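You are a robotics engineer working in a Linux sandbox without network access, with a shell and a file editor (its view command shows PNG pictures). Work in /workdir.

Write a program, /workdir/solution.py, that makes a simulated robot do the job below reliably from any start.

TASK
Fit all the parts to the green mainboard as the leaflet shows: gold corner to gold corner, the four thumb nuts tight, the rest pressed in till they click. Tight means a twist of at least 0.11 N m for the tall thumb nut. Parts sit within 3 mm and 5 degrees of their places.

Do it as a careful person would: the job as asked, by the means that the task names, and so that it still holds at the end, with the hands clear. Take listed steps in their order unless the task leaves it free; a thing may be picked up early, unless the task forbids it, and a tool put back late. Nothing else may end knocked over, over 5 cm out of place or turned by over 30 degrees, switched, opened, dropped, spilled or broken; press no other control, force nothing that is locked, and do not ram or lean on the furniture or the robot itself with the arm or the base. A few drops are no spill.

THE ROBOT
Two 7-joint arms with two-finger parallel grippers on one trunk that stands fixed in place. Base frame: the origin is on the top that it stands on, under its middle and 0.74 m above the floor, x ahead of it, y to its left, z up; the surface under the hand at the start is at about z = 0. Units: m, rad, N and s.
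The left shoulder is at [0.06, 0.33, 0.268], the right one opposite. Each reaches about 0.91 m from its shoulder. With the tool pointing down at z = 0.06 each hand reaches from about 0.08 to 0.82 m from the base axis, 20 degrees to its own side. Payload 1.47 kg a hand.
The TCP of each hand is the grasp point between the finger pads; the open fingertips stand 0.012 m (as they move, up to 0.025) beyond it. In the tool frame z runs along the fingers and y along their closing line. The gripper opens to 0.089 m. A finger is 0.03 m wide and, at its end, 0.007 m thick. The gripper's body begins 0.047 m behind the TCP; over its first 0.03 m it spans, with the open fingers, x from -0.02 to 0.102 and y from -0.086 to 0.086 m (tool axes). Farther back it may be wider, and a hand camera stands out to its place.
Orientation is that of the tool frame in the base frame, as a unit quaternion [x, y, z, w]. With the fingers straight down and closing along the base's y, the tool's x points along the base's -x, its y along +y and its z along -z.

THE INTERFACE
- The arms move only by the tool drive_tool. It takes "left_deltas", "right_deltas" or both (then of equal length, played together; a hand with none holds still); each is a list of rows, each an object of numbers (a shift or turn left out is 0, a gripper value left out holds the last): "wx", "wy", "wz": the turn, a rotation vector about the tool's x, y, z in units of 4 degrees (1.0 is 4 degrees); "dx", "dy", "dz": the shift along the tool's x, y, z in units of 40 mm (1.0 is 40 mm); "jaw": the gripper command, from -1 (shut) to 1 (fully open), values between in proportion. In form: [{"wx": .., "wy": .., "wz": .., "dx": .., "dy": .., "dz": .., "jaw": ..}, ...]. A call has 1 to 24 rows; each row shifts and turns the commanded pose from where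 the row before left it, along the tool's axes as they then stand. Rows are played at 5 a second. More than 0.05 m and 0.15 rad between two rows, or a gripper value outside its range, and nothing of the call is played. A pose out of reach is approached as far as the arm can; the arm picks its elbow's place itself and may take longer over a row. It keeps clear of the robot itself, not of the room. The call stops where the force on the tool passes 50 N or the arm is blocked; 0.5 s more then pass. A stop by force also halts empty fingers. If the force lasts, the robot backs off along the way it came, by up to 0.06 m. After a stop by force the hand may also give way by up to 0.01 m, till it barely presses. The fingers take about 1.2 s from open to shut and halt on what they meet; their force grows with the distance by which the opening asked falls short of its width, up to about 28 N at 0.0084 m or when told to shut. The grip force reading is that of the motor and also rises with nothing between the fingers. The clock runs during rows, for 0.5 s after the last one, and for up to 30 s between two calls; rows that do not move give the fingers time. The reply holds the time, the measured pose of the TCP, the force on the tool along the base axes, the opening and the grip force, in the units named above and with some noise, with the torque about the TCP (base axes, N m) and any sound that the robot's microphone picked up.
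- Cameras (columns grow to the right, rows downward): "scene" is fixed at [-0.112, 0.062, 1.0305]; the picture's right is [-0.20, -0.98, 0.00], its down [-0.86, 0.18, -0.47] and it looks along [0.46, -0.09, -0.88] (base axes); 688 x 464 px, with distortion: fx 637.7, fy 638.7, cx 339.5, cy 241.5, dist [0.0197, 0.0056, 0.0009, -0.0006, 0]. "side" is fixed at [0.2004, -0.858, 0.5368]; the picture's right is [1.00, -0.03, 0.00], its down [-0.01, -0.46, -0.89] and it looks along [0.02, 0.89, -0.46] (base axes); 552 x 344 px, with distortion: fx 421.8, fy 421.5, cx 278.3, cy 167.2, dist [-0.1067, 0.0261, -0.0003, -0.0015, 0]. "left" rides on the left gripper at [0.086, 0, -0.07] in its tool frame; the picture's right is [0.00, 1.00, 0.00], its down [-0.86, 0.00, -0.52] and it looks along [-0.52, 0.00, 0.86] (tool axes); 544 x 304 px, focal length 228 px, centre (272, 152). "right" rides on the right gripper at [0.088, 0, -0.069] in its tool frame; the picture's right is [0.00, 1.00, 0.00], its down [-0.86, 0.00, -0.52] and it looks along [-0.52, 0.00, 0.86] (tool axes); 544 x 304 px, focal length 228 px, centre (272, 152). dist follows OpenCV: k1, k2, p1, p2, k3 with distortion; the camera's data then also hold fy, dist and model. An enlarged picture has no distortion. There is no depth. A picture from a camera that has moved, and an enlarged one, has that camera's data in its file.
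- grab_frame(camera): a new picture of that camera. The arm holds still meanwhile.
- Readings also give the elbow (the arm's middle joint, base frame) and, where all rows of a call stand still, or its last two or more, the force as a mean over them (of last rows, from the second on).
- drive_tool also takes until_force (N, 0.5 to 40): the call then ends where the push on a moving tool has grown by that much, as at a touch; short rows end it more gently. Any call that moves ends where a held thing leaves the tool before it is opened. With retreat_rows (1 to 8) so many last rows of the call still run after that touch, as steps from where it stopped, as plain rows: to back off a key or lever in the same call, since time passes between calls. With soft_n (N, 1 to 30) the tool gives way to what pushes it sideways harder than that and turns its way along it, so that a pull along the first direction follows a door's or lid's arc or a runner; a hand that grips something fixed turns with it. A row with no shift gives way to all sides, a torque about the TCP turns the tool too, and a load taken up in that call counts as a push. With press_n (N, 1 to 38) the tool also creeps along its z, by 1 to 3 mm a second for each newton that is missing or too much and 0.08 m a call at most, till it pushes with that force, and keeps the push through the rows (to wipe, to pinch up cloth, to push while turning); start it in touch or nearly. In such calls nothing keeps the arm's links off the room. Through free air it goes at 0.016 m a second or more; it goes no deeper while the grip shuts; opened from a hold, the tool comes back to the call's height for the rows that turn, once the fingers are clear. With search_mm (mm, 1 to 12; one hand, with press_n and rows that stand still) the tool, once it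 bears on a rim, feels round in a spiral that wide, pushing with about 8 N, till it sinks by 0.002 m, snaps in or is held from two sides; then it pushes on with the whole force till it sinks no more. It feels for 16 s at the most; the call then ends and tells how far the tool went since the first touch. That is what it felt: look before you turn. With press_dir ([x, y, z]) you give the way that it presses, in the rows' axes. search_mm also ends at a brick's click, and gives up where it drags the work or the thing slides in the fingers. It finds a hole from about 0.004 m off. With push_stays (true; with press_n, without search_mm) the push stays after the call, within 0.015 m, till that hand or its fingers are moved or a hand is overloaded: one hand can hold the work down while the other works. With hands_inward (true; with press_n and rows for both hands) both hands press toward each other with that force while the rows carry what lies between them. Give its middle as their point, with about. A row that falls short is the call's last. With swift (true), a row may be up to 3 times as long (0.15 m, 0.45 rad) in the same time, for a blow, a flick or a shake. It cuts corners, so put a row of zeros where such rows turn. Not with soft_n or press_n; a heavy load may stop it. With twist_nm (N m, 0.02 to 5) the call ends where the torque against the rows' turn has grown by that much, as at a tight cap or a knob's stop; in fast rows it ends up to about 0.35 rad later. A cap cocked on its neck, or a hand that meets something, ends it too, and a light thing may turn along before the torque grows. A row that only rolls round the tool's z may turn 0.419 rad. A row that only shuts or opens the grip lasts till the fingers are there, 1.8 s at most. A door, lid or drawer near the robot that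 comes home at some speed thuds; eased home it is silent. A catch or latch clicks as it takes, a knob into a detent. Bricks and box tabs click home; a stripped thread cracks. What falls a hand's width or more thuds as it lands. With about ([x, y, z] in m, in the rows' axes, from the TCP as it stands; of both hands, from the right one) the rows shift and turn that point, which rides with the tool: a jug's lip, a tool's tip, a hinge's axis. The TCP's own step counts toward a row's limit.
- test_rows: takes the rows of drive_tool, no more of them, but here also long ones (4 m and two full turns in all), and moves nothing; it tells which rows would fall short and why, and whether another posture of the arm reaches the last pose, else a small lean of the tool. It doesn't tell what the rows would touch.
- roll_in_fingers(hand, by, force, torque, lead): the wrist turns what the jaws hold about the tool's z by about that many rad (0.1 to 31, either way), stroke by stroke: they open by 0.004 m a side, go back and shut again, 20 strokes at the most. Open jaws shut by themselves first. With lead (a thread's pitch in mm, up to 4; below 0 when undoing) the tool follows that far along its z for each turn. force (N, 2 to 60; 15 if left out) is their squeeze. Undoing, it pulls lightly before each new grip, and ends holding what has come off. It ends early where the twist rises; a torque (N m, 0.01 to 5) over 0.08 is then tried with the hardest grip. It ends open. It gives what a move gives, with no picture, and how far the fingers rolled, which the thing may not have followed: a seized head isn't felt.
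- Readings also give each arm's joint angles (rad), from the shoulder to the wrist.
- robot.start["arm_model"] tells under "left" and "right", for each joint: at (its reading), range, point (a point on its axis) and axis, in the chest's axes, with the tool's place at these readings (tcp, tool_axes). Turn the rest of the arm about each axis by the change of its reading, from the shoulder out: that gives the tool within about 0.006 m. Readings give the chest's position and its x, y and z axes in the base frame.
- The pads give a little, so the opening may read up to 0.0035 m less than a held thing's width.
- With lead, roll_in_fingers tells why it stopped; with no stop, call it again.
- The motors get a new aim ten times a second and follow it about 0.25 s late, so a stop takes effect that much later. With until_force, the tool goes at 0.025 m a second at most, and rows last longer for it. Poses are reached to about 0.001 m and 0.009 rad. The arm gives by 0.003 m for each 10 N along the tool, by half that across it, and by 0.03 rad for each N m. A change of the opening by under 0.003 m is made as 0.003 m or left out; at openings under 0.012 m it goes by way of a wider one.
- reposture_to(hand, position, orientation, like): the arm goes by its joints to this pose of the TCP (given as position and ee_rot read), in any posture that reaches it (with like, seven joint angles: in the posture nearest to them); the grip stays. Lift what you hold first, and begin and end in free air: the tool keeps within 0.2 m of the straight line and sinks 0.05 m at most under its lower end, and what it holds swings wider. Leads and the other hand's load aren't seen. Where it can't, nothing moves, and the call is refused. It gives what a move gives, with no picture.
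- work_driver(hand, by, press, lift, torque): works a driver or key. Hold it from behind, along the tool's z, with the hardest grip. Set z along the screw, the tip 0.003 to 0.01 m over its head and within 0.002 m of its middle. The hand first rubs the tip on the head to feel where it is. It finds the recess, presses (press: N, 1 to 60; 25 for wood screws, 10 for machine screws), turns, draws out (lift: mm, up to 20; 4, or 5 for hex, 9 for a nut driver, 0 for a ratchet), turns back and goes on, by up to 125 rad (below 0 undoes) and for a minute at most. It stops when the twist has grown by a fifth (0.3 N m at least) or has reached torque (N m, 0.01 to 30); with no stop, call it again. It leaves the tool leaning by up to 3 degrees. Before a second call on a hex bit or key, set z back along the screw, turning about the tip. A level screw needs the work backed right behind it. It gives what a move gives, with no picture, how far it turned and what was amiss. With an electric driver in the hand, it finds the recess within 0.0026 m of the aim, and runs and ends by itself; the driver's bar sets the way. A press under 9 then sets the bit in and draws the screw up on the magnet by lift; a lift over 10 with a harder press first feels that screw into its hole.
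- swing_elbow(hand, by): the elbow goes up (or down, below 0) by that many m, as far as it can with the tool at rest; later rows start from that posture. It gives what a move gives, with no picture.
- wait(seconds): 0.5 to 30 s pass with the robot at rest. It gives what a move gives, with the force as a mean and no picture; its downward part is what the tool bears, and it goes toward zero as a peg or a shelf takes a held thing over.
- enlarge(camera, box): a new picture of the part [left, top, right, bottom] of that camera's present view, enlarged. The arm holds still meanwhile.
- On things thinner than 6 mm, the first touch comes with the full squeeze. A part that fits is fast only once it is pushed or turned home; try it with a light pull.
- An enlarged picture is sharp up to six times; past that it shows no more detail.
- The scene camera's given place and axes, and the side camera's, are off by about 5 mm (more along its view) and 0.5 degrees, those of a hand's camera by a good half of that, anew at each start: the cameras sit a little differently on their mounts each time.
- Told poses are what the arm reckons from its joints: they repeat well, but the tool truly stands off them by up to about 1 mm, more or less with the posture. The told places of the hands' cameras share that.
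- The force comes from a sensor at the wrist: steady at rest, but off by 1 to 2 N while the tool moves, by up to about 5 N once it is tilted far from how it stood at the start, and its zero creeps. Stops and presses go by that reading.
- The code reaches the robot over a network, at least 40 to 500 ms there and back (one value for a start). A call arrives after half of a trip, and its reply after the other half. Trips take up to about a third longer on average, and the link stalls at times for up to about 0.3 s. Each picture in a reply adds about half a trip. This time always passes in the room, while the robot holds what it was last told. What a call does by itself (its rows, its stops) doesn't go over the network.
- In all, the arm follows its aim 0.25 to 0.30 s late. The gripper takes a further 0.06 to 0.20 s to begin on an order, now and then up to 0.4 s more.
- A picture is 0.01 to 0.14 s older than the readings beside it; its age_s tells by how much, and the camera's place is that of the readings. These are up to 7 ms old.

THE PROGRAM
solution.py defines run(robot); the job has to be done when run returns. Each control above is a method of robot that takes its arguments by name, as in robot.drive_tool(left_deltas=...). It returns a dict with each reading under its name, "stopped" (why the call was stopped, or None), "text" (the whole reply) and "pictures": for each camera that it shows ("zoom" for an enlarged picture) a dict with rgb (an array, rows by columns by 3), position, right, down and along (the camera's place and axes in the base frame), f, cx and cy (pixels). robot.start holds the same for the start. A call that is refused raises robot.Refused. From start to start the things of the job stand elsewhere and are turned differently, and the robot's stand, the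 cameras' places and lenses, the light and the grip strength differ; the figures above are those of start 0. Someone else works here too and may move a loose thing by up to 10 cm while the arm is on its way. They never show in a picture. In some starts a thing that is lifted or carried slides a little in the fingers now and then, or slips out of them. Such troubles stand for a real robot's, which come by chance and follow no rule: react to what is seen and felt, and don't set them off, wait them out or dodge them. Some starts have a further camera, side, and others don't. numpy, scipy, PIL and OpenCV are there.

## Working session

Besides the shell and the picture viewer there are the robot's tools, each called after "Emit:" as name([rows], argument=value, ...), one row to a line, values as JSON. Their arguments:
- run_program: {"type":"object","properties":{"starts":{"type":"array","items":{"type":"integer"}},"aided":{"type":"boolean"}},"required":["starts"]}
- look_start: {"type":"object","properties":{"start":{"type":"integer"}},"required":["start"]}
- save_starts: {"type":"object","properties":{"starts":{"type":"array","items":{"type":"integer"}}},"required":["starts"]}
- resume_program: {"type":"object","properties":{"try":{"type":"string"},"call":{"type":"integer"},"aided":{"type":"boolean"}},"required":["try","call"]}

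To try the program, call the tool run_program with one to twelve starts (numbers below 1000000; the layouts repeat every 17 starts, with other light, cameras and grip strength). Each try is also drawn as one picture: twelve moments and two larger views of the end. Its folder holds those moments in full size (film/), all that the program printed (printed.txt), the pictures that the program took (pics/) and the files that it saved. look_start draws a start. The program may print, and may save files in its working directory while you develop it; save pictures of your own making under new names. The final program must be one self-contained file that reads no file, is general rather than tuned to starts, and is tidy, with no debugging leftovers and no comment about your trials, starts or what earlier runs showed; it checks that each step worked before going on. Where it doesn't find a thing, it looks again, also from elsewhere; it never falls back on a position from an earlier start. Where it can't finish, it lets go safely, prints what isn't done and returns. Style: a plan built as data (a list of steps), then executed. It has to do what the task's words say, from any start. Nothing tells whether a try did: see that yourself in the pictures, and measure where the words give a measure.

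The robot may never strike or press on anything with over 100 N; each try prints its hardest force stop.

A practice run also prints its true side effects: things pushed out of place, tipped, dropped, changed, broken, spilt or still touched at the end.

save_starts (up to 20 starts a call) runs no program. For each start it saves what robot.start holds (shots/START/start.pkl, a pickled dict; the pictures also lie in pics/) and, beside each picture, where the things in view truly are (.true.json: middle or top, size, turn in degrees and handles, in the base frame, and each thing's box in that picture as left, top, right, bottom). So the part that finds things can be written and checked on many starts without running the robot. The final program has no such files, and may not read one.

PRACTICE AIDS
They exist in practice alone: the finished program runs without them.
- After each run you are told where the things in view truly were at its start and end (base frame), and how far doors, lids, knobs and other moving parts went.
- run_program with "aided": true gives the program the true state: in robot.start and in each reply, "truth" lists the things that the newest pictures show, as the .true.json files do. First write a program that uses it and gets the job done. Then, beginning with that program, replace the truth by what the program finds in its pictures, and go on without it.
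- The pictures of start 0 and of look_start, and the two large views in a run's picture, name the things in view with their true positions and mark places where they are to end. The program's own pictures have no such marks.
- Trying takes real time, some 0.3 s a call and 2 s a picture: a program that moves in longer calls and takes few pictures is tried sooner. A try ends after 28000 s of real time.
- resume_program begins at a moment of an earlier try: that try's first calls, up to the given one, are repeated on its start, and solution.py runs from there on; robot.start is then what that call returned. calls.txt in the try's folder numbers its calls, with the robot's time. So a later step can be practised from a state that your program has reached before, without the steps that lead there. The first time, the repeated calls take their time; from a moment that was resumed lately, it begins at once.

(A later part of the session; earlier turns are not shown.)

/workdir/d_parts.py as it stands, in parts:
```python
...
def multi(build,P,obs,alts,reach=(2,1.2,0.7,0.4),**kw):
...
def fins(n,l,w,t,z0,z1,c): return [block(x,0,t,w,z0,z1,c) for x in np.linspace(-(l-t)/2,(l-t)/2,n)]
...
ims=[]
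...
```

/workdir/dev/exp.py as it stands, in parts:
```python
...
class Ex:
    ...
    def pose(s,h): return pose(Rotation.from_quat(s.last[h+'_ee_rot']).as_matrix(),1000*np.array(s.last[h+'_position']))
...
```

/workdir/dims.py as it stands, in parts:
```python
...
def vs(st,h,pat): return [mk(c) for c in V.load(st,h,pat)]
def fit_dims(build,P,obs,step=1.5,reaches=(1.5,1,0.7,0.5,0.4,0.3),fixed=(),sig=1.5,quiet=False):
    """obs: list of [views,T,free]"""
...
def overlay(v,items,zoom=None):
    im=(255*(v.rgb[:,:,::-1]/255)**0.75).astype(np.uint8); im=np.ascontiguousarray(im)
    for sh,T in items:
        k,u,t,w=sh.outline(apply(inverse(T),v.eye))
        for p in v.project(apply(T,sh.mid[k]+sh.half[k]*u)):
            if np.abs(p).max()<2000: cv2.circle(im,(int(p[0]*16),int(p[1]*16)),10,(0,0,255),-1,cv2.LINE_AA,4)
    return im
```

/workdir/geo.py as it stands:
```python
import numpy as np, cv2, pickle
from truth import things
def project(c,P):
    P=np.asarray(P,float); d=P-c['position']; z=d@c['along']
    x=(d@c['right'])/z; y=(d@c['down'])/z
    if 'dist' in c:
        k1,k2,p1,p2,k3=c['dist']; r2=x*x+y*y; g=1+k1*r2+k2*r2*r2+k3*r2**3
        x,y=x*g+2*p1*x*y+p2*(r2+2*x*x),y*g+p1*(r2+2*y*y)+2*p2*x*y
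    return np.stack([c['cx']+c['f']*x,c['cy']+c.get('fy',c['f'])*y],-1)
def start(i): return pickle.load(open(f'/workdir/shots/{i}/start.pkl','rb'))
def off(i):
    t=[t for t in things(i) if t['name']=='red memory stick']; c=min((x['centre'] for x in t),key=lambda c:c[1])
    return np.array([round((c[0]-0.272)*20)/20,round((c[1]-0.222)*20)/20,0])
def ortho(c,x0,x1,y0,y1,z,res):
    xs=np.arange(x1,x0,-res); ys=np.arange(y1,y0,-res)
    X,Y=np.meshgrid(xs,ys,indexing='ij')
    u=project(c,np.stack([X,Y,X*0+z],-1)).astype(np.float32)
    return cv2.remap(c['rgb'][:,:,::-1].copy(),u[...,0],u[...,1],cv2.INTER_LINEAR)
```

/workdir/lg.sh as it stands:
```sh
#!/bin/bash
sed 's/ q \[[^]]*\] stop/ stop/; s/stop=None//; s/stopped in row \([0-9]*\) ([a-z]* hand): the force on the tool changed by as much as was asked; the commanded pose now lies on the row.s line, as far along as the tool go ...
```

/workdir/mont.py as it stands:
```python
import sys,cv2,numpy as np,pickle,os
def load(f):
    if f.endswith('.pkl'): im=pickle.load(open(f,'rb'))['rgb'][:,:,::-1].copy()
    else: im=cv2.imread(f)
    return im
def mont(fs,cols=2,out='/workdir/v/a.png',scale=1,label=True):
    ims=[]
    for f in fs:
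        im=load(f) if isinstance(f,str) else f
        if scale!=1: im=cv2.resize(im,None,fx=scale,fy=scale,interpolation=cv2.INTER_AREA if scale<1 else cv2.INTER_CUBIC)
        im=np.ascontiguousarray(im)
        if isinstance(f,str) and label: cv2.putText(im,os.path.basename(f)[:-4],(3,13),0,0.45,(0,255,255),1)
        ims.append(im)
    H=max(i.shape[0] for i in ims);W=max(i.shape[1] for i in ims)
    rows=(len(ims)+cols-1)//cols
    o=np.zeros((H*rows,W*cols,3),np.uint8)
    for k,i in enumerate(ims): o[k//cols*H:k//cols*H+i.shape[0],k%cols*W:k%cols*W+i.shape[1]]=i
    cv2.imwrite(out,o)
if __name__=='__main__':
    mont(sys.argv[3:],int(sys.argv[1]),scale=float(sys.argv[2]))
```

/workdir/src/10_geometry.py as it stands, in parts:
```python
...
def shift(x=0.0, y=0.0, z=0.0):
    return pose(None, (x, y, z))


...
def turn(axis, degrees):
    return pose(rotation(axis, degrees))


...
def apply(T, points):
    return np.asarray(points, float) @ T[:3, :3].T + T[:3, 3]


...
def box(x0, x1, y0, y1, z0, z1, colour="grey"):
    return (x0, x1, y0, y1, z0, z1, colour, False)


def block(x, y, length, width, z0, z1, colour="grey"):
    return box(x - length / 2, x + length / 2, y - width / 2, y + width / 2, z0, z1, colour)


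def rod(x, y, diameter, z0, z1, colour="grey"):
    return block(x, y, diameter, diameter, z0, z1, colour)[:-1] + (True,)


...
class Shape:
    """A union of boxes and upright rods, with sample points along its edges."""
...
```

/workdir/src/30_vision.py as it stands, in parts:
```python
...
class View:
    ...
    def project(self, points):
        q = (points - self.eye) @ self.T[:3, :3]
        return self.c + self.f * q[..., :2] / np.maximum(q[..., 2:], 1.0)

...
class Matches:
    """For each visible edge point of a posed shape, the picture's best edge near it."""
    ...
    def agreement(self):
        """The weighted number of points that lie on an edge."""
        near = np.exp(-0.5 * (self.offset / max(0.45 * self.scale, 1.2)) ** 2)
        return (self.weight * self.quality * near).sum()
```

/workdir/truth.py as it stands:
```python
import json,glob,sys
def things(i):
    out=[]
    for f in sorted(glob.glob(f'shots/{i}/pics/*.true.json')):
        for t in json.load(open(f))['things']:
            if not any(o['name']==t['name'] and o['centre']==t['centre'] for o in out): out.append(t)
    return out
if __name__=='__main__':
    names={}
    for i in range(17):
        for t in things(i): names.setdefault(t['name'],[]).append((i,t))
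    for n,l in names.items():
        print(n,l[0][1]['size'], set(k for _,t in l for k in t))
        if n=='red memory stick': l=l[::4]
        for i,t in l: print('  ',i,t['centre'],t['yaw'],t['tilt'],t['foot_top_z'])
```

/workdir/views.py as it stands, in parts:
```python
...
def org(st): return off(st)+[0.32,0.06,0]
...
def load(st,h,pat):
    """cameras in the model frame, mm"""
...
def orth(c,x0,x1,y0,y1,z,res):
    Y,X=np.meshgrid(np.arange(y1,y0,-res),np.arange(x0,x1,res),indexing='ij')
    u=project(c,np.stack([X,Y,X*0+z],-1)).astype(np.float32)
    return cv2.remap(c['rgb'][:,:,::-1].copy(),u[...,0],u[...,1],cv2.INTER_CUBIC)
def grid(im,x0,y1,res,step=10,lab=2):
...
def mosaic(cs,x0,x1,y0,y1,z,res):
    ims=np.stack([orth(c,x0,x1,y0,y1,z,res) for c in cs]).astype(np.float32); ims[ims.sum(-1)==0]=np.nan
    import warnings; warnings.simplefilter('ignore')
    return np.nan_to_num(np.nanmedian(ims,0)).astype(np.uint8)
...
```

```bash
cd /workdir; ./lg.sh runs/010_start10/log.txt | cut -c1-400 | tail -n +8; python3 mont.py 4 0.66 runs/010_start10/*.pkl
```

```text
[17.9] go r at [30.8 -40.6 95.2] err [-0.6 0.2 -0.12] [0.23 -0. 0.34] F [0.2 0. -3.4] Tq [0.01 0.05 0.01] w 50.1 g 28.0 
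[21.0] touch r at [31.4 -40.4 74.2] err [-0.4 -0.4 4.88] [0.11 0. 0.23] F [0.2 0. -2.7] Tq [-0.03 0.08 0.] w 50.1 g 27.6 stop=TOUCH
seated 77.32128846769149
[22.9] press {'press_n': 10, 'soft_n': 1.5} r at [31.2 -40.4 74.1] F [-0.8 -1.4 10.3] Tq [-0.48 0.03 -0.07] w 50.1 g 27.8 
[24.8] unload {'press_n': 1, 'soft_n': 1} r at [32.7 -41.3 75.] F [0.1 0.3 -2.6] Tq [-0.01 -0.02 0.02] w 50.1 g 27.8 
[26.1] jaw 64 r at [32.7 -41.3 75.1] F [0. -0.2 -0.1] Tq [0.04 0. 0.01] w 63.6 g 0.1 
[27.6] go r at [33.4 -41.2 135.2] err [-0.38 0.14 0.21] [0. 0. 0.] F [0.2 0. 0.] Tq [0.01 0.03 0.] w 63.6 g 0.0 
 TRUTH [32. -41. 51.] {'name': 'copper heat sink', 'centre': [0.279, -0.072, 0.051], 'size': [0.084, 0.076, 0.029], 'yaw': -90.0, 'tilt': 0, 'foot_top_z': [0.036, 0.065]}
[29.2] jaw 34 r at [33.4 -41.2 135.2] F [0.1 0.1 -0.2] Tq [-0.03 0.02 0.] w 33.6 g 0.1 
[30.9] repo r at [265.3 -35.1 130.] err [-0.1 0.2 0.] [0.11 -0.23 -0.23] F [0. -0.1 -0.4] Tq [0. 0.01 0.] w 33.6 g 0.0 
[33.4] go r at [265.5 -35.3 64.9] err [-0.3 0. -0.1] [0. -0.11 0.23] F [0.2 0. -0.1] Tq [0. 0.02 0.01] w 33.6 g 0.0 
[34.8] jaw 0 r at [265.5 -35.4 64.9] F [0.1 0. 0.1] Tq [0.02 0.02 0.] w 19.9 g 28.3 
[37.5] go r at [265.5 -35.3 140.5] err [-0.3 0. 0.5] [0. -0.11 0.23] F [0.2 -0.1 -0.6] Tq [0.02 0.04 0.01] w 19.9 g 27.4 
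1.0 1.0
[39.9] repo r at [128.8 10.2 178.8] err [0.2 0.09 -0.09] [-0.1 0.18 -0.01] F [0.3 0.1 -0.7] Tq [0.05 0.03 0.04] w 19.9 g 27.8 
[41.8] jaw 26 l at [-459.9 -20. 250.] F [0.5 0.4 -0.4] Tq [-0.06 0.07 -0.01] w 25.5 g 0.1 
[44.6] repo l at [42.8 9.6 201.2] err [-0.4 -0.18 -0.32] [-0.08 0.09 -0.21] F [1.8 1.2 0.] Tq [-0.12 0.2 -0.2] w 25.5 g 0.1 
[46.5] go l at [56.7 9.9 187.2] err [-0.37 0.14 0.18] [0.06 -0.06 -0.21] F [1.9 1.5 0.4] Tq [-0.12 0.21 -0.21] w 25.5 g 0.0 
[48.2] go l at [70.9 10.3 172.6] err [0.04 0.14 -0.33] [0.06 -0.06 -0.21] F [1.5 1.3 0.3] Tq [-0.12 0.16 -0.17] w 25.5 g 0.0 
[49.6] go l at [77.9 10.2 165.8] err [-0.06 0.24 -0.09] [0.06 -0.06 -0.21] F [1.8 1.2 0.5] Tq [-0.08 0.2 -0.21] w 25.5 g 0.1 
[51.1] go l at [85.4 10.1 158.3] err [-0.15 -0.17 -0.54] [0.06 -0.06 -0.21] F [1.8 1.2 0.5] Tq [-0.07 0.19 -0.21] w 25.5 g 0.0 
[53.3] jaw 0 l at [85.3 10.2 158.4] F [1.8 1. 0.4] Tq [-0.09 0.25 -0.15] w 10.9 g 27.9 
[53.3] other r at [129. 10.3 178.9] F [0.1 0.2 -0.5] Tq [0.02 -0.05 -0.03] w 19.9 g 28.2 
[54.6] jaw 34 r at [128.9 10.3 178.8] F [0.4 0. -0.4] Tq [0.04 0.04 0.04] w 33.6 g 0.1 
[54.6] other l at [85.3 10.2 158.3] F [1.8 1.2 0.5] Tq [-0.07 0.19 -0.21] w 10.9 g 27.7 
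[57.1] go r at [171.6 10.1 221.] err [0.1 -0.28 -0.32] [-0.18 -0.11 0.04] F [0.2 0.1 -0.4] Tq [0.04 0.03 0.04] w 33.6 g 0.1 
[60.0] go r at [129.4 10.2 178.] err [0.14 -0.29 -0.16] [-0.1 -0.04 0.19] F [0.3 0. -0.3] Tq [0.03 0.03 0.05] w 33.6 g 0.1 
[61.4] jaw 0 r at [129.4 10.2 178.] F [-0.2 -0.1 -0.2] Tq [0.06 0.01 0.07] w 19.9 g 27.9 
[61.4] other l at [85.3 10.4 158.3] F [2.3 1.1 0.4] Tq [-0.05 0.21 -0.2] w 10.9 g 27.4 
[62.7] jaw 26 l at [85.3 10.4 158.3] F [1.8 1.2 0.5] Tq [-0.08 0.19 -0.2] w 25.5 g 0.0 
[64.8] go l at [42.4 9.9 201.] err [-0.38 0.25 -0.11] [0.06 -0.15 0.] F [1.9 1.1 0.1] Tq [-0.1 0.19 -0.22] w 25.5 g 0.1 
[67.5] repo l at [-459.8 -21. 250.] err [-1. -0.2 0.] [-0.11 -0.11 -0.23] F [0.6 -0.4 -0.2] Tq [0.07 0.07 -0.01] w 25.5 g 0.0 
[69.6] repo r at [64.8 -11.2 149.7] err [-0.2 0.2 -0.3] [-0.11 -0.11 0.11] F [-0.2 0.3 -0.1] Tq [-0.04 -0.03 0.01] w 19.9 g 27.5 
[71.5] go r at [64.8 -10.8 113.9] err [0.2 0.2 -0.1] [0. -0. 0.] F [0.1 0. -0.2] Tq [0. 0.01 0.01] w 19.9 g 27.9 
[73.8] touch r at [65.8 -10.9 102.3] err [0.1 -0.8 10.3] [-0.11 0. 0.] F [0. -0.2 0.1] Tq [-0.02 0.01 0.] w 19.9 g 28.3 stop=TOUCH
[76.0] press {'press_n': 5, 'soft_n': 1.5} r at [65.8 -11. 102.3] F [1.1 -0.5 3.4] Tq [-0.09 0.03 0.01] w 19.9 g 27.7 
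[77.8] unload {'press_n': 1, 'soft_n': 1} r at [65.8 -10.9 102.3] F [-0.4 0.2 3.1] Tq [-0.02 -0.03 0.01] w 19.9 g 27.8 
 TRUTH [66. -11. 68.] {'name': 'tall thumb nut', 'centre': [0.309, -0.106, 0.068], 'size': [0.02, 0.02, 0.042], 'yaw': -91.0, 'tilt': 0, 'foot_top_z': [0.047, 0.089]}
[105.9] roll r at [65.9 -11.5 100.9] F [0.2 0.2 -0.1] Tq [-0.02 0.04 0.01] w 29.7 g 0.1 
 TEXT fingers rolled: 6.283 | strokes: 4
 TRUTH [66. -11. 68.] {'name': 'tall thumb nut', 'centre': [0.309, -0.106, 0.068], 'size': [0.02, 0.02, 0.042], 'yaw': -90.0, 'tilt': 0, 'foot_top_z': [0.047, 0.089]}
{'stopped': None, 'clock': 105.9, 'chest position': [0.0001, 0.0001, 0.2679], 'chest axes': [[1.0, 0.0, 0.0], [0.0, 1.0, 0.0], [0.0, 0.0, 1.0]], 'fingers rolled': 6.283, 'strokes': 4, 'pictures': {}}
[170.7] roll r at [66.2 -11.2 97.1] F [0.1 0.1 0.2] Tq [-0.02 0.01 0.] w 29.7 g 0.0 
 TEXT fingers rolled: 18.5 | strokes: 7
 TRUTH [66. -11. 65.] {'name': 'tall thumb nut', 'centre': [0.309, -0.106, 0.065], 'size': [0.02, 0.02, 0.042], 'yaw': -71.0, 'tilt': 0, 'foot_top_z': [0.044, 0.086]}
[237.8] roll r at [65.9 -11.4 95.] F [0. 0.1 0.] Tq [0. 0. 0.] w 30.5 g 0.0 stop=the twist at the wrist rose to the torque asked for
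 TEXT fingers rolled: 13.02 | strokes: 7 | stopped: the twist at the wrist rose to the torque asked for
 TRUTH [66. -11. 64.] {'name': 'tall thumb nut', 'centre': [0.309, -0.106, 0.064], 'size': [0.02, 0.02, 0.042], 'yaw': -115.0, 'tilt': 0, 'foot_top_z': [0.043, 0.085]}
[250.7] roll r at [65.9 -11.5 94.8] F [0.1 0.1 -0.1] Tq [0. 0.01 0.01] w 29.1 g 0.1 stop=the twist at the wrist rose to the torque asked for
 TEXT fingers rolled: 0.017 | strokes: 2 | stopped: the twist at the wrist rose to the torque asked for
 TRUTH [66. -11. 64.] {'name': 'tall thumb nut', 'centre': [0.309, -0.106, 0.064], 'size': [0.02, 0.02, 0.042], 'yaw': -121.0, 'tilt': 0, 'foot_top_z': [0.043, 0.085]}
[262.6] roll r at [65.9 -11.3 94.6] F [0. 0. -0.2] Tq [0.01 0.02 0.] w 29.1 g 0.1 stop=the twist at the wrist rose to the torque asked for
 TEXT fingers rolled: 0.017 | strokes: 2 | stopped: the twist at the wrist rose to the torque asked for
 TRUTH [66. -11. 64.] {'name': 'tall thumb nut', 'centre': [0.309, -0.106, 0.064], 'size': [0.02, 0.02, 0.042], 'yaw': -124.0, 'tilt': 0, 'foot_top_z': [0.043, 0.085]}
[264.4] repo r at [64.9 -10.7 170.2] err [0.3 0.1 0.2] [0. -0.34 0.11] F [-0.1 -0.1 -0.5] Tq [0.01 0. 0.] w 29.1 g 0.0 
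```

View /workdir/v/a.png

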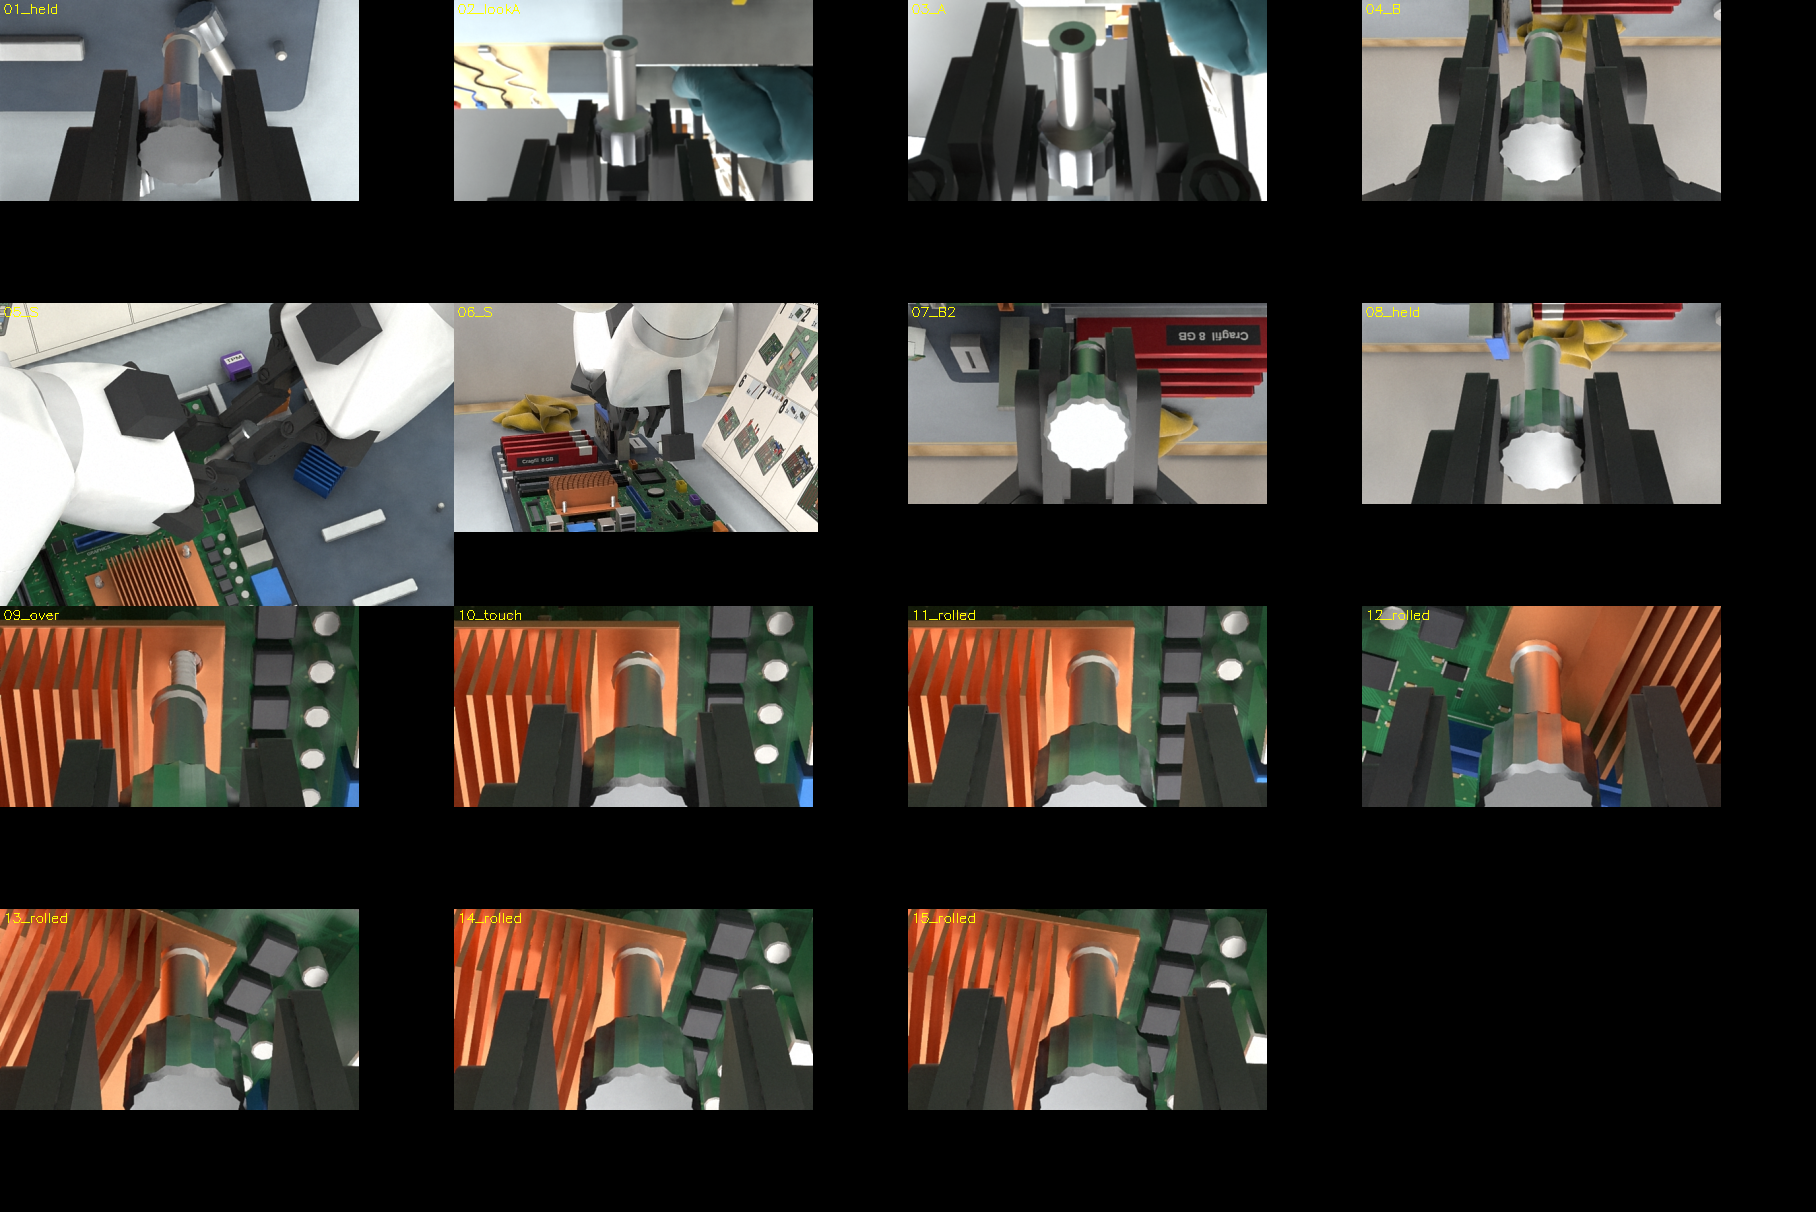

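```bash
cd /workdir
cat > t_m.py <<'E'
from views import *
cs=load(14,'right','q*')
im=mosaic(cs,-150,150,-130,130,28,0.25); im=(255*(im/255)**0.7).astype(np.uint8)
cv2.imwrite('v/a.png',grid(im,-150,130,0.25))
E
python3 t_m.py
```

```text
(no output)
```

View /workdir/v/a.png

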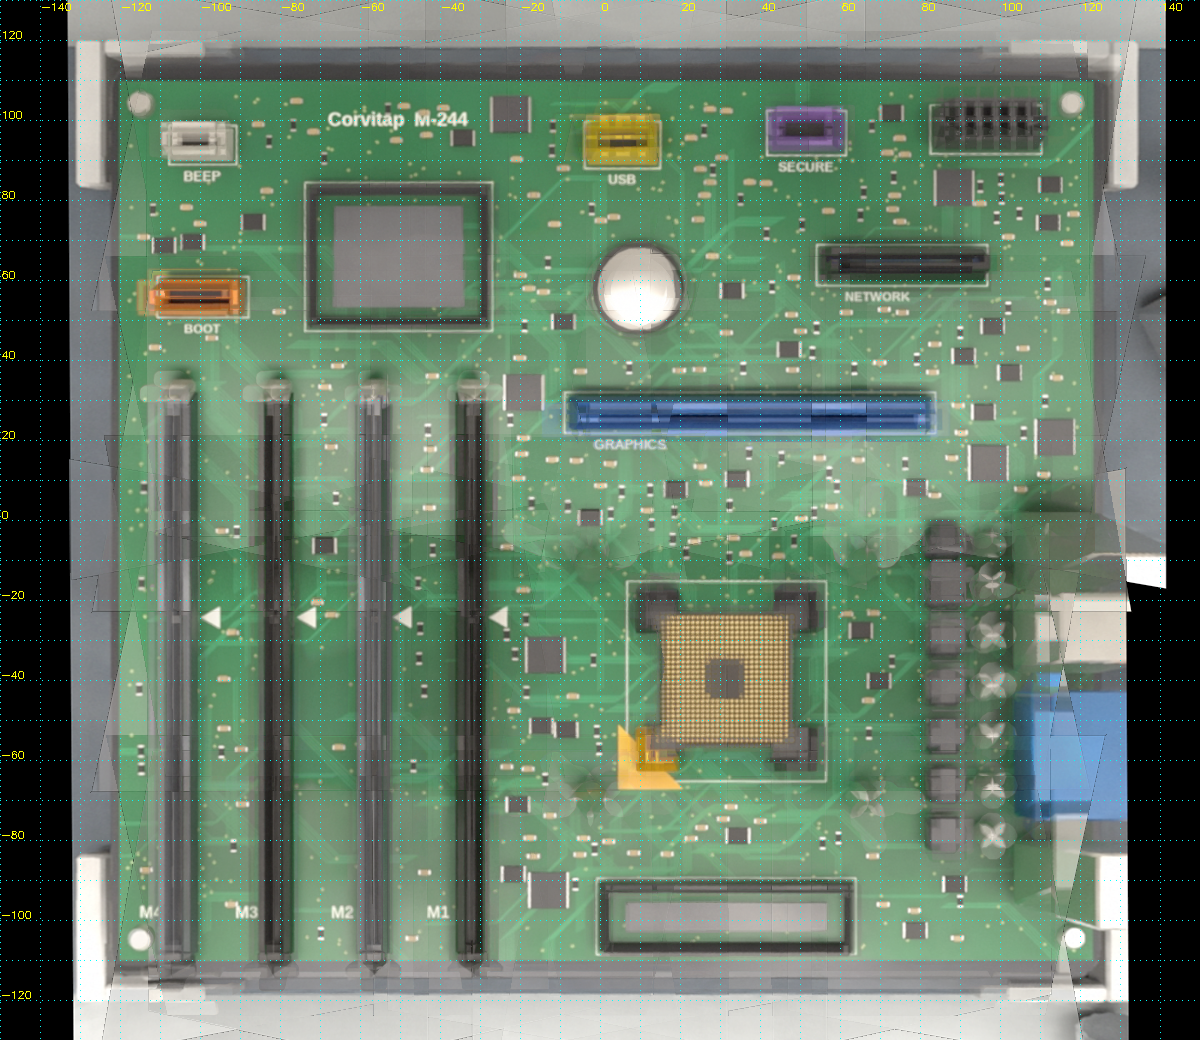

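```bash
cd /workdir; cat > d_fix.py <<'E'
from d_parts import *
I=np.eye(4)
def F(name,build,P,views,alts=[{}],idx=(0,),**kw):
    best=max((fit_dims(build,{**P,**a},[[views,I,0]],reaches=(2,1.2,0.7,0.4),quiet=True,step=2.5,sig=3) for a in alts),key=lambda r:r[1])
    print(name,end=' '); Q,_=fit_dims(build,best[0],[[views,I,0]],reaches=(0.5,0.3),step=2.5,sig=3)
    sh=Shape(build(**Q),2); vv=sorted(views,key=lambda v:-Matches(v,sh,I,0.5).agreement())
    for i in idx: ims.append(overlay(vv[i],[(sh,I)]))
vq=vs(14,'right','q*,board*')
F('pcb',lambda x0,x1,y0,y1:[box(x0,x1,y0,y1,27,28,'g')],dict(x0=-121,x1=121,y0=-110,y1=110),vq,idx=())
F('bx',lambda a,b,c,d,z:[box(*sorted((i*a,i*b)),*sorted((j*c,j*d)),10,z,'w') for i in(-1,1) for j in (-1,1)],dict(a=124,b=131,c=83,d=119,z=24),vq,[dict(z=z) for z in (20,24,28,32)])
F('by',lambda a,b,c,d,z:[box(*sorted((i*a,i*b)),*sorted((j*c,j*d)),10,z,'w') for i in(-1,1) for j in (-1,1)],dict(a=99,b=123,c=114,d=119,z=24),vq,[dict(z=z) for z in (20,24,28,32)],idx=())
B=lambda x0,x1,y0,y1,z:[box(x0,x1,y0,y1,28,z,'m')]
F('vga',B,dict(x0=104,x1=121,y0=-72,y1=-41,z=42),vq,[dict(z=z) for z in (38,42,46)],idx=(0,))
F('p1',B,dict(x0=104,x1=121,y0=-18,y1=-3,z=50),vq,[dict(z=z,y0=y,y1=y+15) for z in (44,50,56) for y in (-20,-15)],idx=(0,))
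F('p2',B,dict(x0=104,x1=121,y0=-36,y1=-21,z=50),vq,[dict(z=z) for z in (44,50,56)],idx=())
F('p3',B,dict(x0=104,x1=121,y0=-94,y1=-78,z=50),vq,[dict(z=z) for z in (44,50,56)],idx=(0,))
F('pow',B,dict(x0=83,x1=108,y0=93,y1=103,z=40),vq,[dict(z=z) for z in (36,40,44)],idx=())
F('choke',lambda x,l,z,xc,d,zc:[s for y in np.arange(-6,-80,-12) for s in (block(x,y,l,l,28,z,'k'),rod(xc,y,d,28,zc,'m'))],dict(x=85,l=8,z=34,xc=96,d=6,zc=37),vq,[dict(zc=z) for z in (35,38,41)],idx=())
F('batt',lambda x,y,d,z:[rod(x,y,d,28,z,'k')],dict(x=9,y=58,d=22,z=32),vq,idx=())
H=lambda x,y,l,w,z:[block(x,y,l,w,10,z,'w')]
vh=vs(11,'left','hold*,net*,gfx*')+vs(13,'left','hold*')
F('gh',H,dict(x=-242,y=49.4,l=100,w=15,z=19),vh,[dict(l=l,w=w) for l in (96,100) for w in (13,16)])
F('nh',H,dict(x=-232.3,y=95.4,l=50,w=15,z=19),vh+vs(1,'left','net*'),[dict(l=l,w=w) for l in (46,50) for w in (13,16)],idx=())
vr=vs(3,'left','ram*,cpu*')
F('sh',lambda x,p,y,l,w,z:[block(x-i*p,y,w,l,10,z,'w') for i in range(4)],dict(x=-161.6,p=28,y=-48.5,l=120,w=13,z=17),vr,[dict(l=l,w=w) for l in (110,118,126) for w in (12,15)])
vr=vs(13,'right','rails*,pins*')
F('rails',lambda x,y0,y1,l,w,z:[block(x,y,l,w,10,z,'w') for y in (y0,y1)],dict(x=197,y0=-28,y1=-88,l=50,w=8,z=13),vr,[dict(y0=a,y1=b) for a in (-25,-28) for b in (-85,-88)])
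F('pins',lambda x0,x1,y0,y1,d,z:[rod(x,y,d,10,z,'w') for y in (y0,y1) for x in (x0,x1)],dict(x0=265,x1=310,y0=-35,y1=-87,d=4.5,z=18),vr,[dict(z=z,y1=b) for z in (16,20,24) for b in (-80,-85)])
mont(ims,3,scale=0.84)
E
python3 d_fix.py
```

```text
pcb score 0.69 x0=-120.41 x1=123.31 y0=-110.03 y1=109.86
bx score 0.24 a=124.27 b=130.02 c=83.96 d=118.86 z=20.95
by score 0.37 a=100.45 b=126.66 c=115.29 d=119.20 z=18.08
vga score 0.58 x0=103.42 x1=124.32 y0=-73.85 y1=-40.02 z=41.43
p1 score 0.59 x0=103.36 x1=124.79 y0=-17.24 y1=1.95 z=55.11
p2 score 0.57 x0=103.33 x1=124.52 y0=-38.31 y1=-22.33 z=44.48
p3 score 0.53 x0=103.50 x1=124.46 y0=-96.11 y1=-80.11 z=54.99
pow score 0.70 x0=83.13 x1=108.93 y0=92.77 y1=102.05 z=38.42
choke score 0.68 x=85.14 l=8.35 z=34.79 xc=95.88 d=6.02 zc=35.64
batt score 0.88 x=9.53 y=57.95 d=20.08 z=32.60
gh score 0.45 x=-239.66 y=46.24 l=106.53 w=20.25 z=14.50
nh score 0.59 x=-232.00 y=95.17 l=54.03 w=20.99 z=19.02
sh score 0.51 x=-161.50 p=27.98 y=-47.17 l=117.81 w=12.48 z=17.68
rails score 0.63 x=197.25 y0=-25.34 y1=-84.72 l=48.81 w=9.12 z=17.13
pins score 0.67 x0=265.18 x1=309.10 y0=-35.03 y1=-84.95 d=4.60 z=19.74
```

View /workdir/v/a.png

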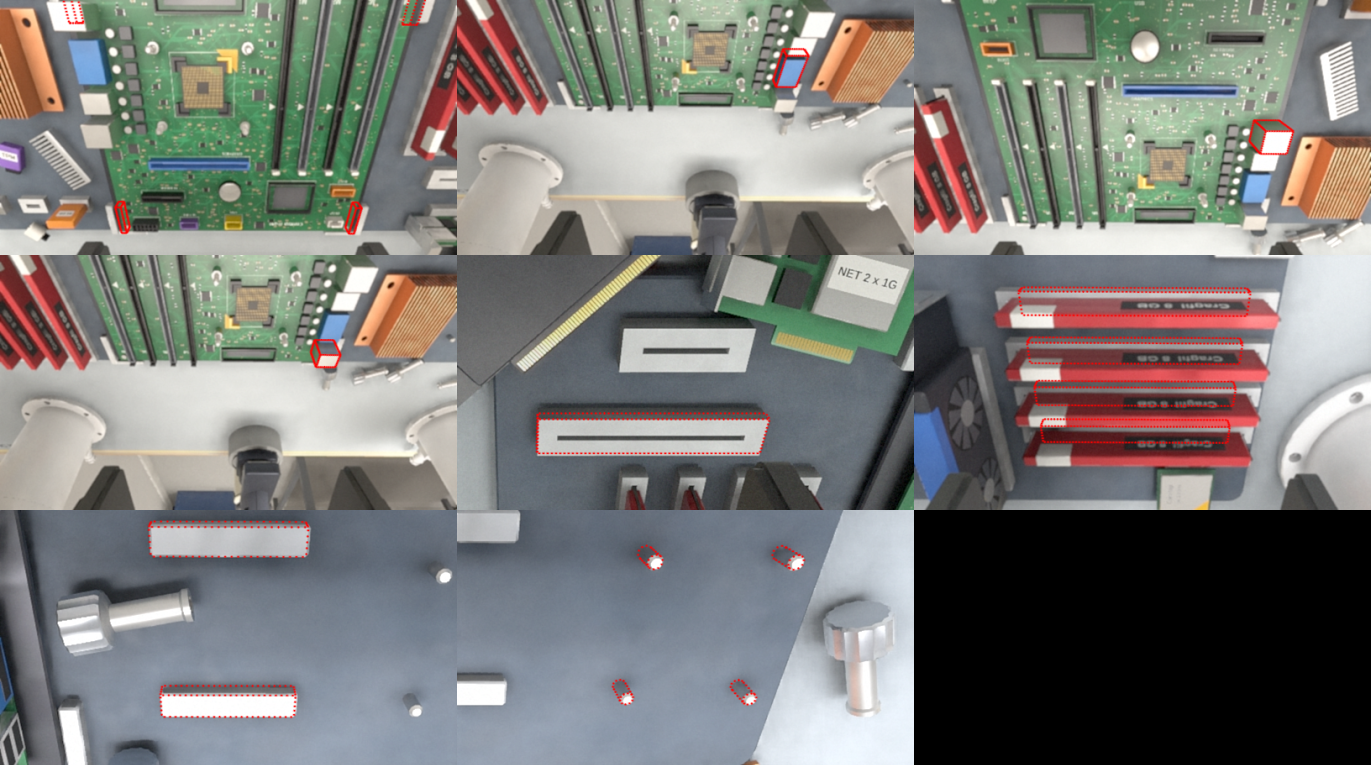

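```bash
cd /workdir; cat > d_cu.py <<'E'
from d_parts import *
def copper(L,Wd,z0,zb,l,w,t,h,d): return [block(0,0,L,Wd,z0,zb,'a')]+fins(15,l,w,t,zb,h,'a')+[rod(i*34,j*29,d,zb-0.05,zb+0.05,'k') for i in (-1,1) for j in (-1,1)]
Q,o=multi(copper,dict(L=84,Wd=76,z0=4,zb=7,l=50,w=74,t=1.3,h=29,d=6.5),[[vs(11,'right','cu*'),shift(197,-55.5,13),np.array([1,1,0,0,0,1])]],[dict(zb=z) for z in (6,7,8,9)],step=2.5)
Q,o=multi(narrow,dict(l=58,w=12,zb=3.5,t=1.5,h=22),[[vs(13,'right','narrow*'),shift(193.5,25,10),np.array([1,1,0,0,0,1])]],[dict(zb=z) for z in (3,4,5,6)])
Q,o=multi(blue,dict(l=40,w=30,zb=3.5,t=1.5,h=19),[[vs(13,'right','blue*'),shift(289.5,28,10)@turn(Z,76),np.array([1,1,0,0,0,1])]],[dict(zb=z) for z in (3,4,5,6)])
E
python3 d_cu.py; ls runs/006*; cat > t_env.py <<'E'
from dims import *
import pickle,glob,geo
ENV=[box(340,535,5,265,0,95),box(-400,-315,-75,25,0,35),box(-30,30,-350,-290,0,40)]
ims=[]
for st in (14,):
  W=pose(V.W,V.org(st)*1000)
  for n in ('scene','side','env1','env2','env3'):
    c=pickle.load(open(f'runs/006_start{st}/{n}.pkl','rb')); im=np.ascontiguousarray(c['rgb'][:,:,::-1]); s=1.25
    im=cv2.resize(im,None,fx=s,fy=s)
    def line(a,b,col=(0,0,255)):
        P=apply(W,np.linspace(a,b,30))/1000; ok=(P-c['position'])@c['along']>0.05; u=geo.project(c,P)[ok]*s
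        for p in u:
            if np.abs(p).max()<3000: cv2.circle(im,(int(p[0]),int(p[1])),1,col,-1)
    for b in ENV:
        for i in range(3):
            for j in (0,1):
                for k in (0,1):
                    A=np.zeros(3);B=np.zeros(3); A[i],B[i]=b[2*i],b[2*i+1]; A[(i+1)%3]=B[(i+1)%3]=b[2*((i+1)%3)+j]; A[(i+2)%3]=B[(i+2)%3]=b[2*((i+2)%3)+k]; line(A,B)
    for x in (-170,210): line((x,170,0),(x,170+130,230),(255,0,0))
    line((-170,170,0),(210,170,0),(255,0,0)); line((-170,300,230),(210,300,230),(255,0,0))
    ims.append(im)
mont(ims,2)
E
python3 t_env.py
```

```text
score 0.79 L=84.93 Wd=76.21 z0=5.65 zb=5.96 l=48.81 w=74.96 t=-0.01 h=29.30 d=6.12
    pose [197.17 -55.52  13.  ] [0.   0.   0.03]
score 0.70 l=57.83 w=12.16 zb=6.28 t=1.68 h=23.24
    pose [193.3   25.06  10.  ] [ 0.    0.   -0.12]
score 0.85 l=39.90 w=29.76 zb=7.27 t=1.59 h=20.10
    pose [288.44  28.17  10.  ] [ 0.    0.   75.56]
runs/006_start0:
calls.txt
env1.pkl
env2.pkl
env3.pkl
film
film.png
g_front-10.pkl
g_front-5.pkl
g_front0.pkl
g_front10.pkl
g_front_all.pkl
g_side.pkl
g_side_all.pkl
own-10.pkl
own-5.pkl
own0.pkl
own10.pkl
pics
printed.txt
scene.pkl
side.pkl
solution.py

runs/006_start1:
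calls.txt
env1.pkl
env2.pkl
env3.pkl
film
film.png
g_front-10.pkl
g_front-5.pkl
g_front0.pkl
g_front10.pkl
g_front_all.pkl
g_side.pkl
g_side_all.pkl
own-10.pkl
own-5.pkl
own0.pkl
own10.pkl
pics
printed.txt
scene.pkl
side.pkl
solution.py

runs/006_start14:
calls.txt
env1.pkl
env2.pkl
env3.pkl
film
film.png
g_front-10.pkl
g_front-5.pkl
g_front0.pkl
g_front10.pkl
g_front_all.pkl
g_side.pkl
g_side_all.pkl
own-10.pkl
own-5.pkl
own0.pkl
own10.pkl
pics
printed.txt
scene.pkl
side.pkl
solution.py

runs/006_start6:
calls.txt
env1.pkl
env2.pkl
env3.pkl
film
film.png
g_front-10.pkl
g_front-5.pkl
g_front0.pkl
g_front10.pkl
g_front_all.pkl
g_side.pkl
g_side_all.pkl
own-10.pkl
own-5.pkl
own0.pkl
own10.pkl
pics
printed.txt
scene.pkl
side.pkl
solution.py
```

View /workdir/v/a.png

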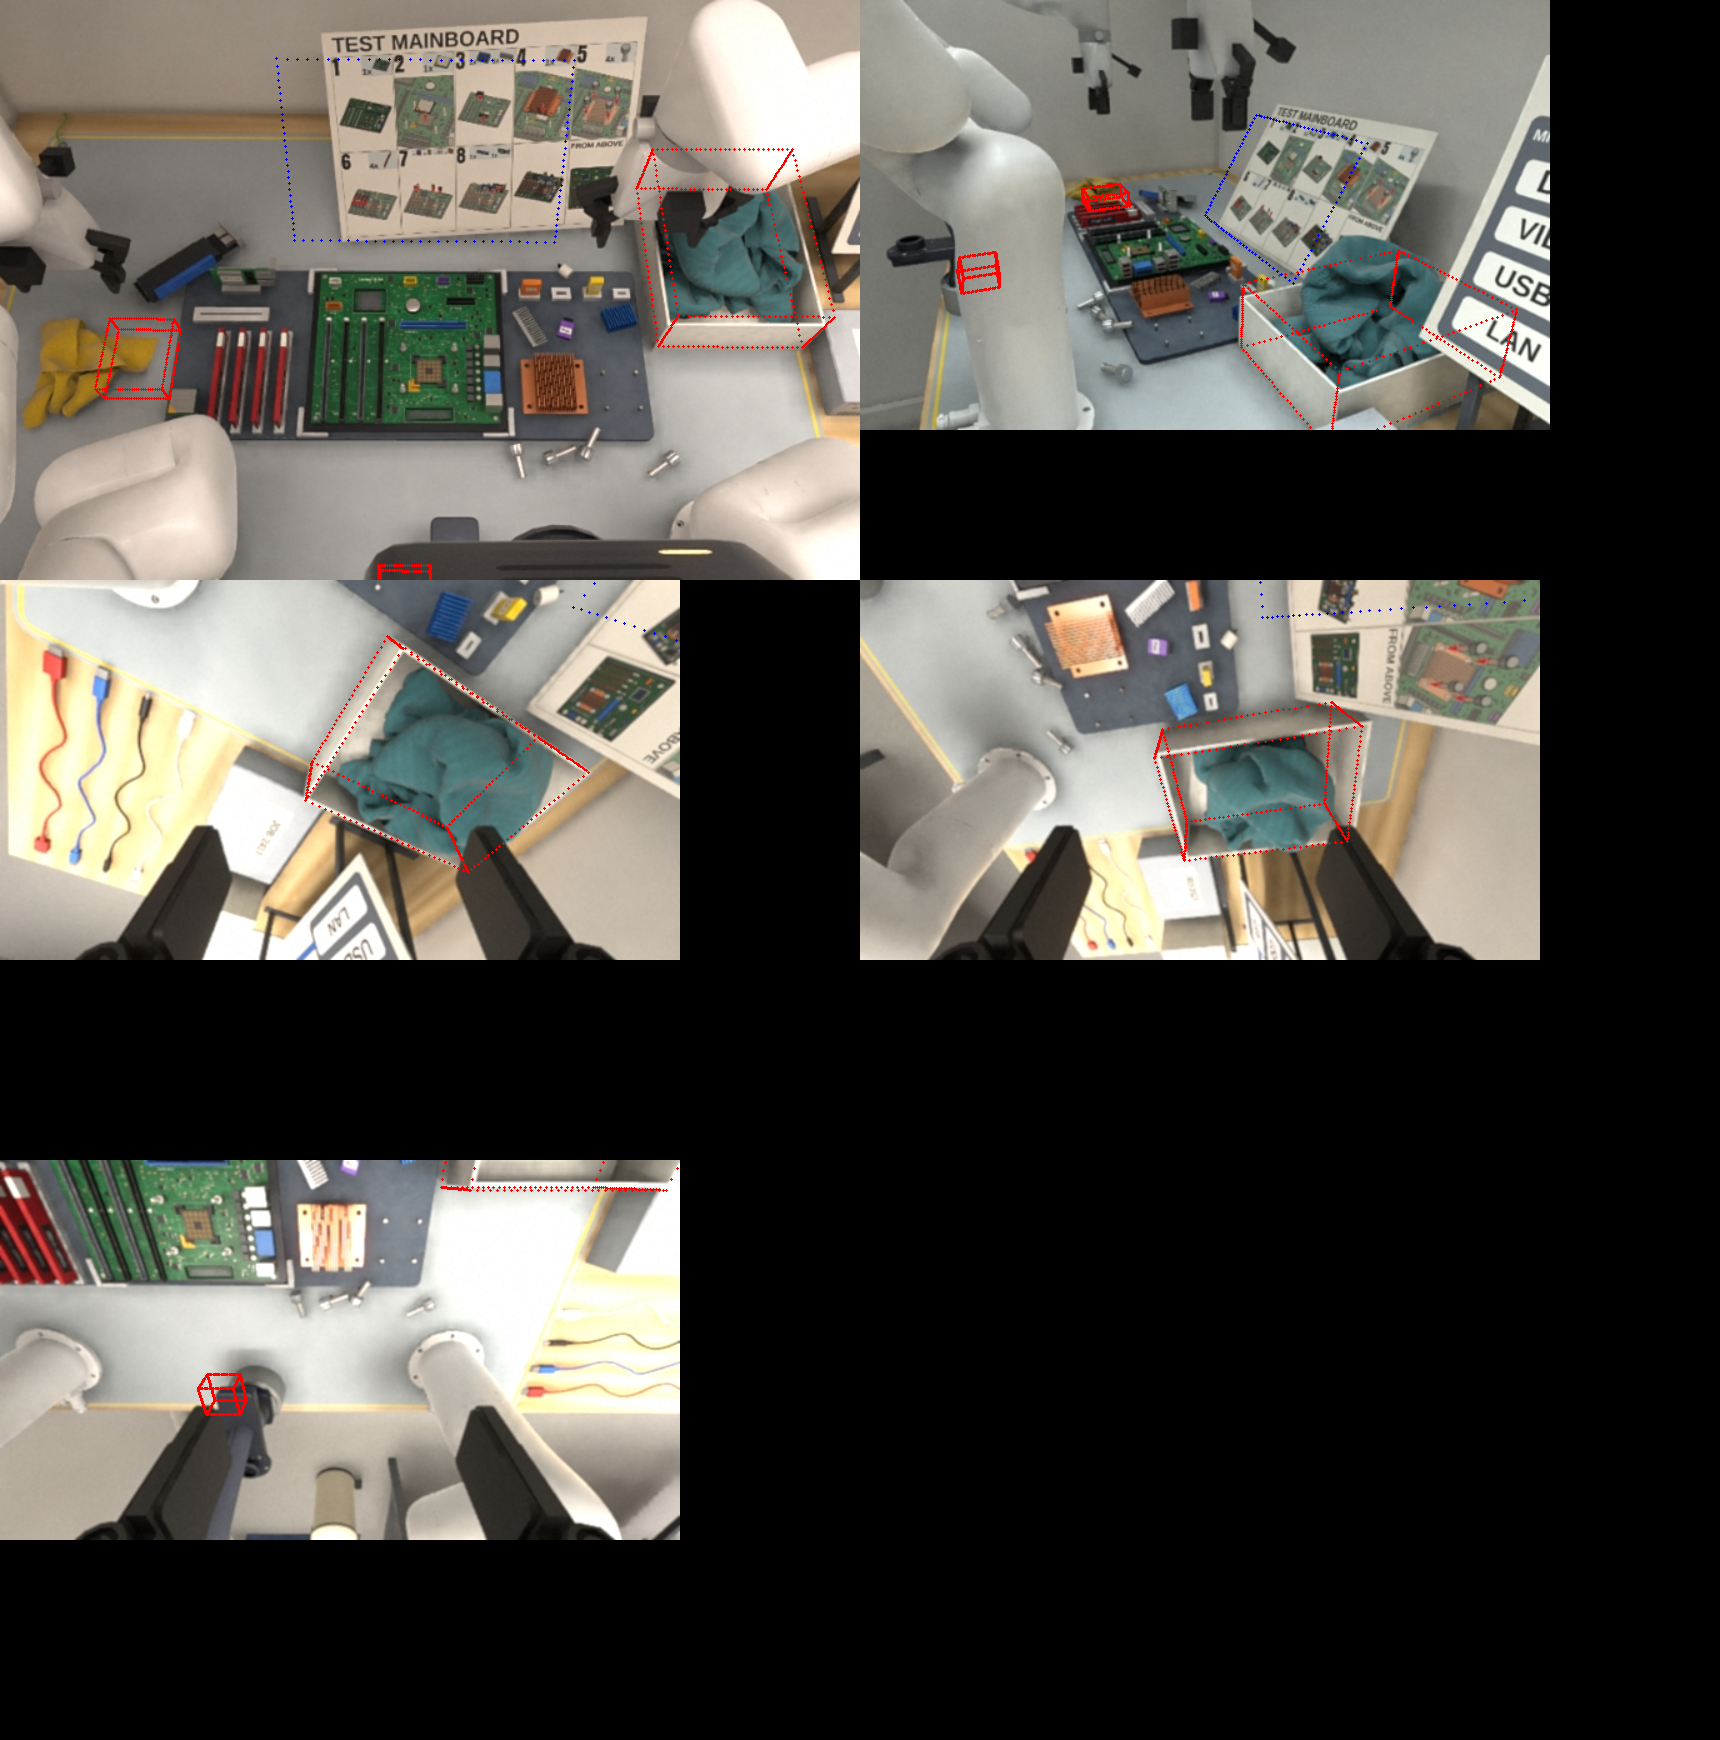

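```bash
cd /workdir; cat > t_leaf.py <<'E'
from views import *
import geo
ims=[]
for st in range(17):
    c=dict(geo.start(st)['pictures']['scene']); c['position']=W.T@(np.array(c['position'])-org(st))*1000
    for k in ('right','down','along'): c[k]=W.T@np.array(c[k])
    im=orth(c,-420,420,70,260,0,1.25); im=np.ascontiguousarray(im)
    for y in (150,): im[int((260-y)/1.25),::4]=(0,0,255)
    for x in (-150,330): im[::4,int((x+420)/1.25)]=(0,0,255)
    cv2.putText(im,str(st),(3,14),0,0.5,(0,255,255)); ims.append(im)
mont(ims,2)
E
python3 t_leaf.py
```

```text
(no output)
```

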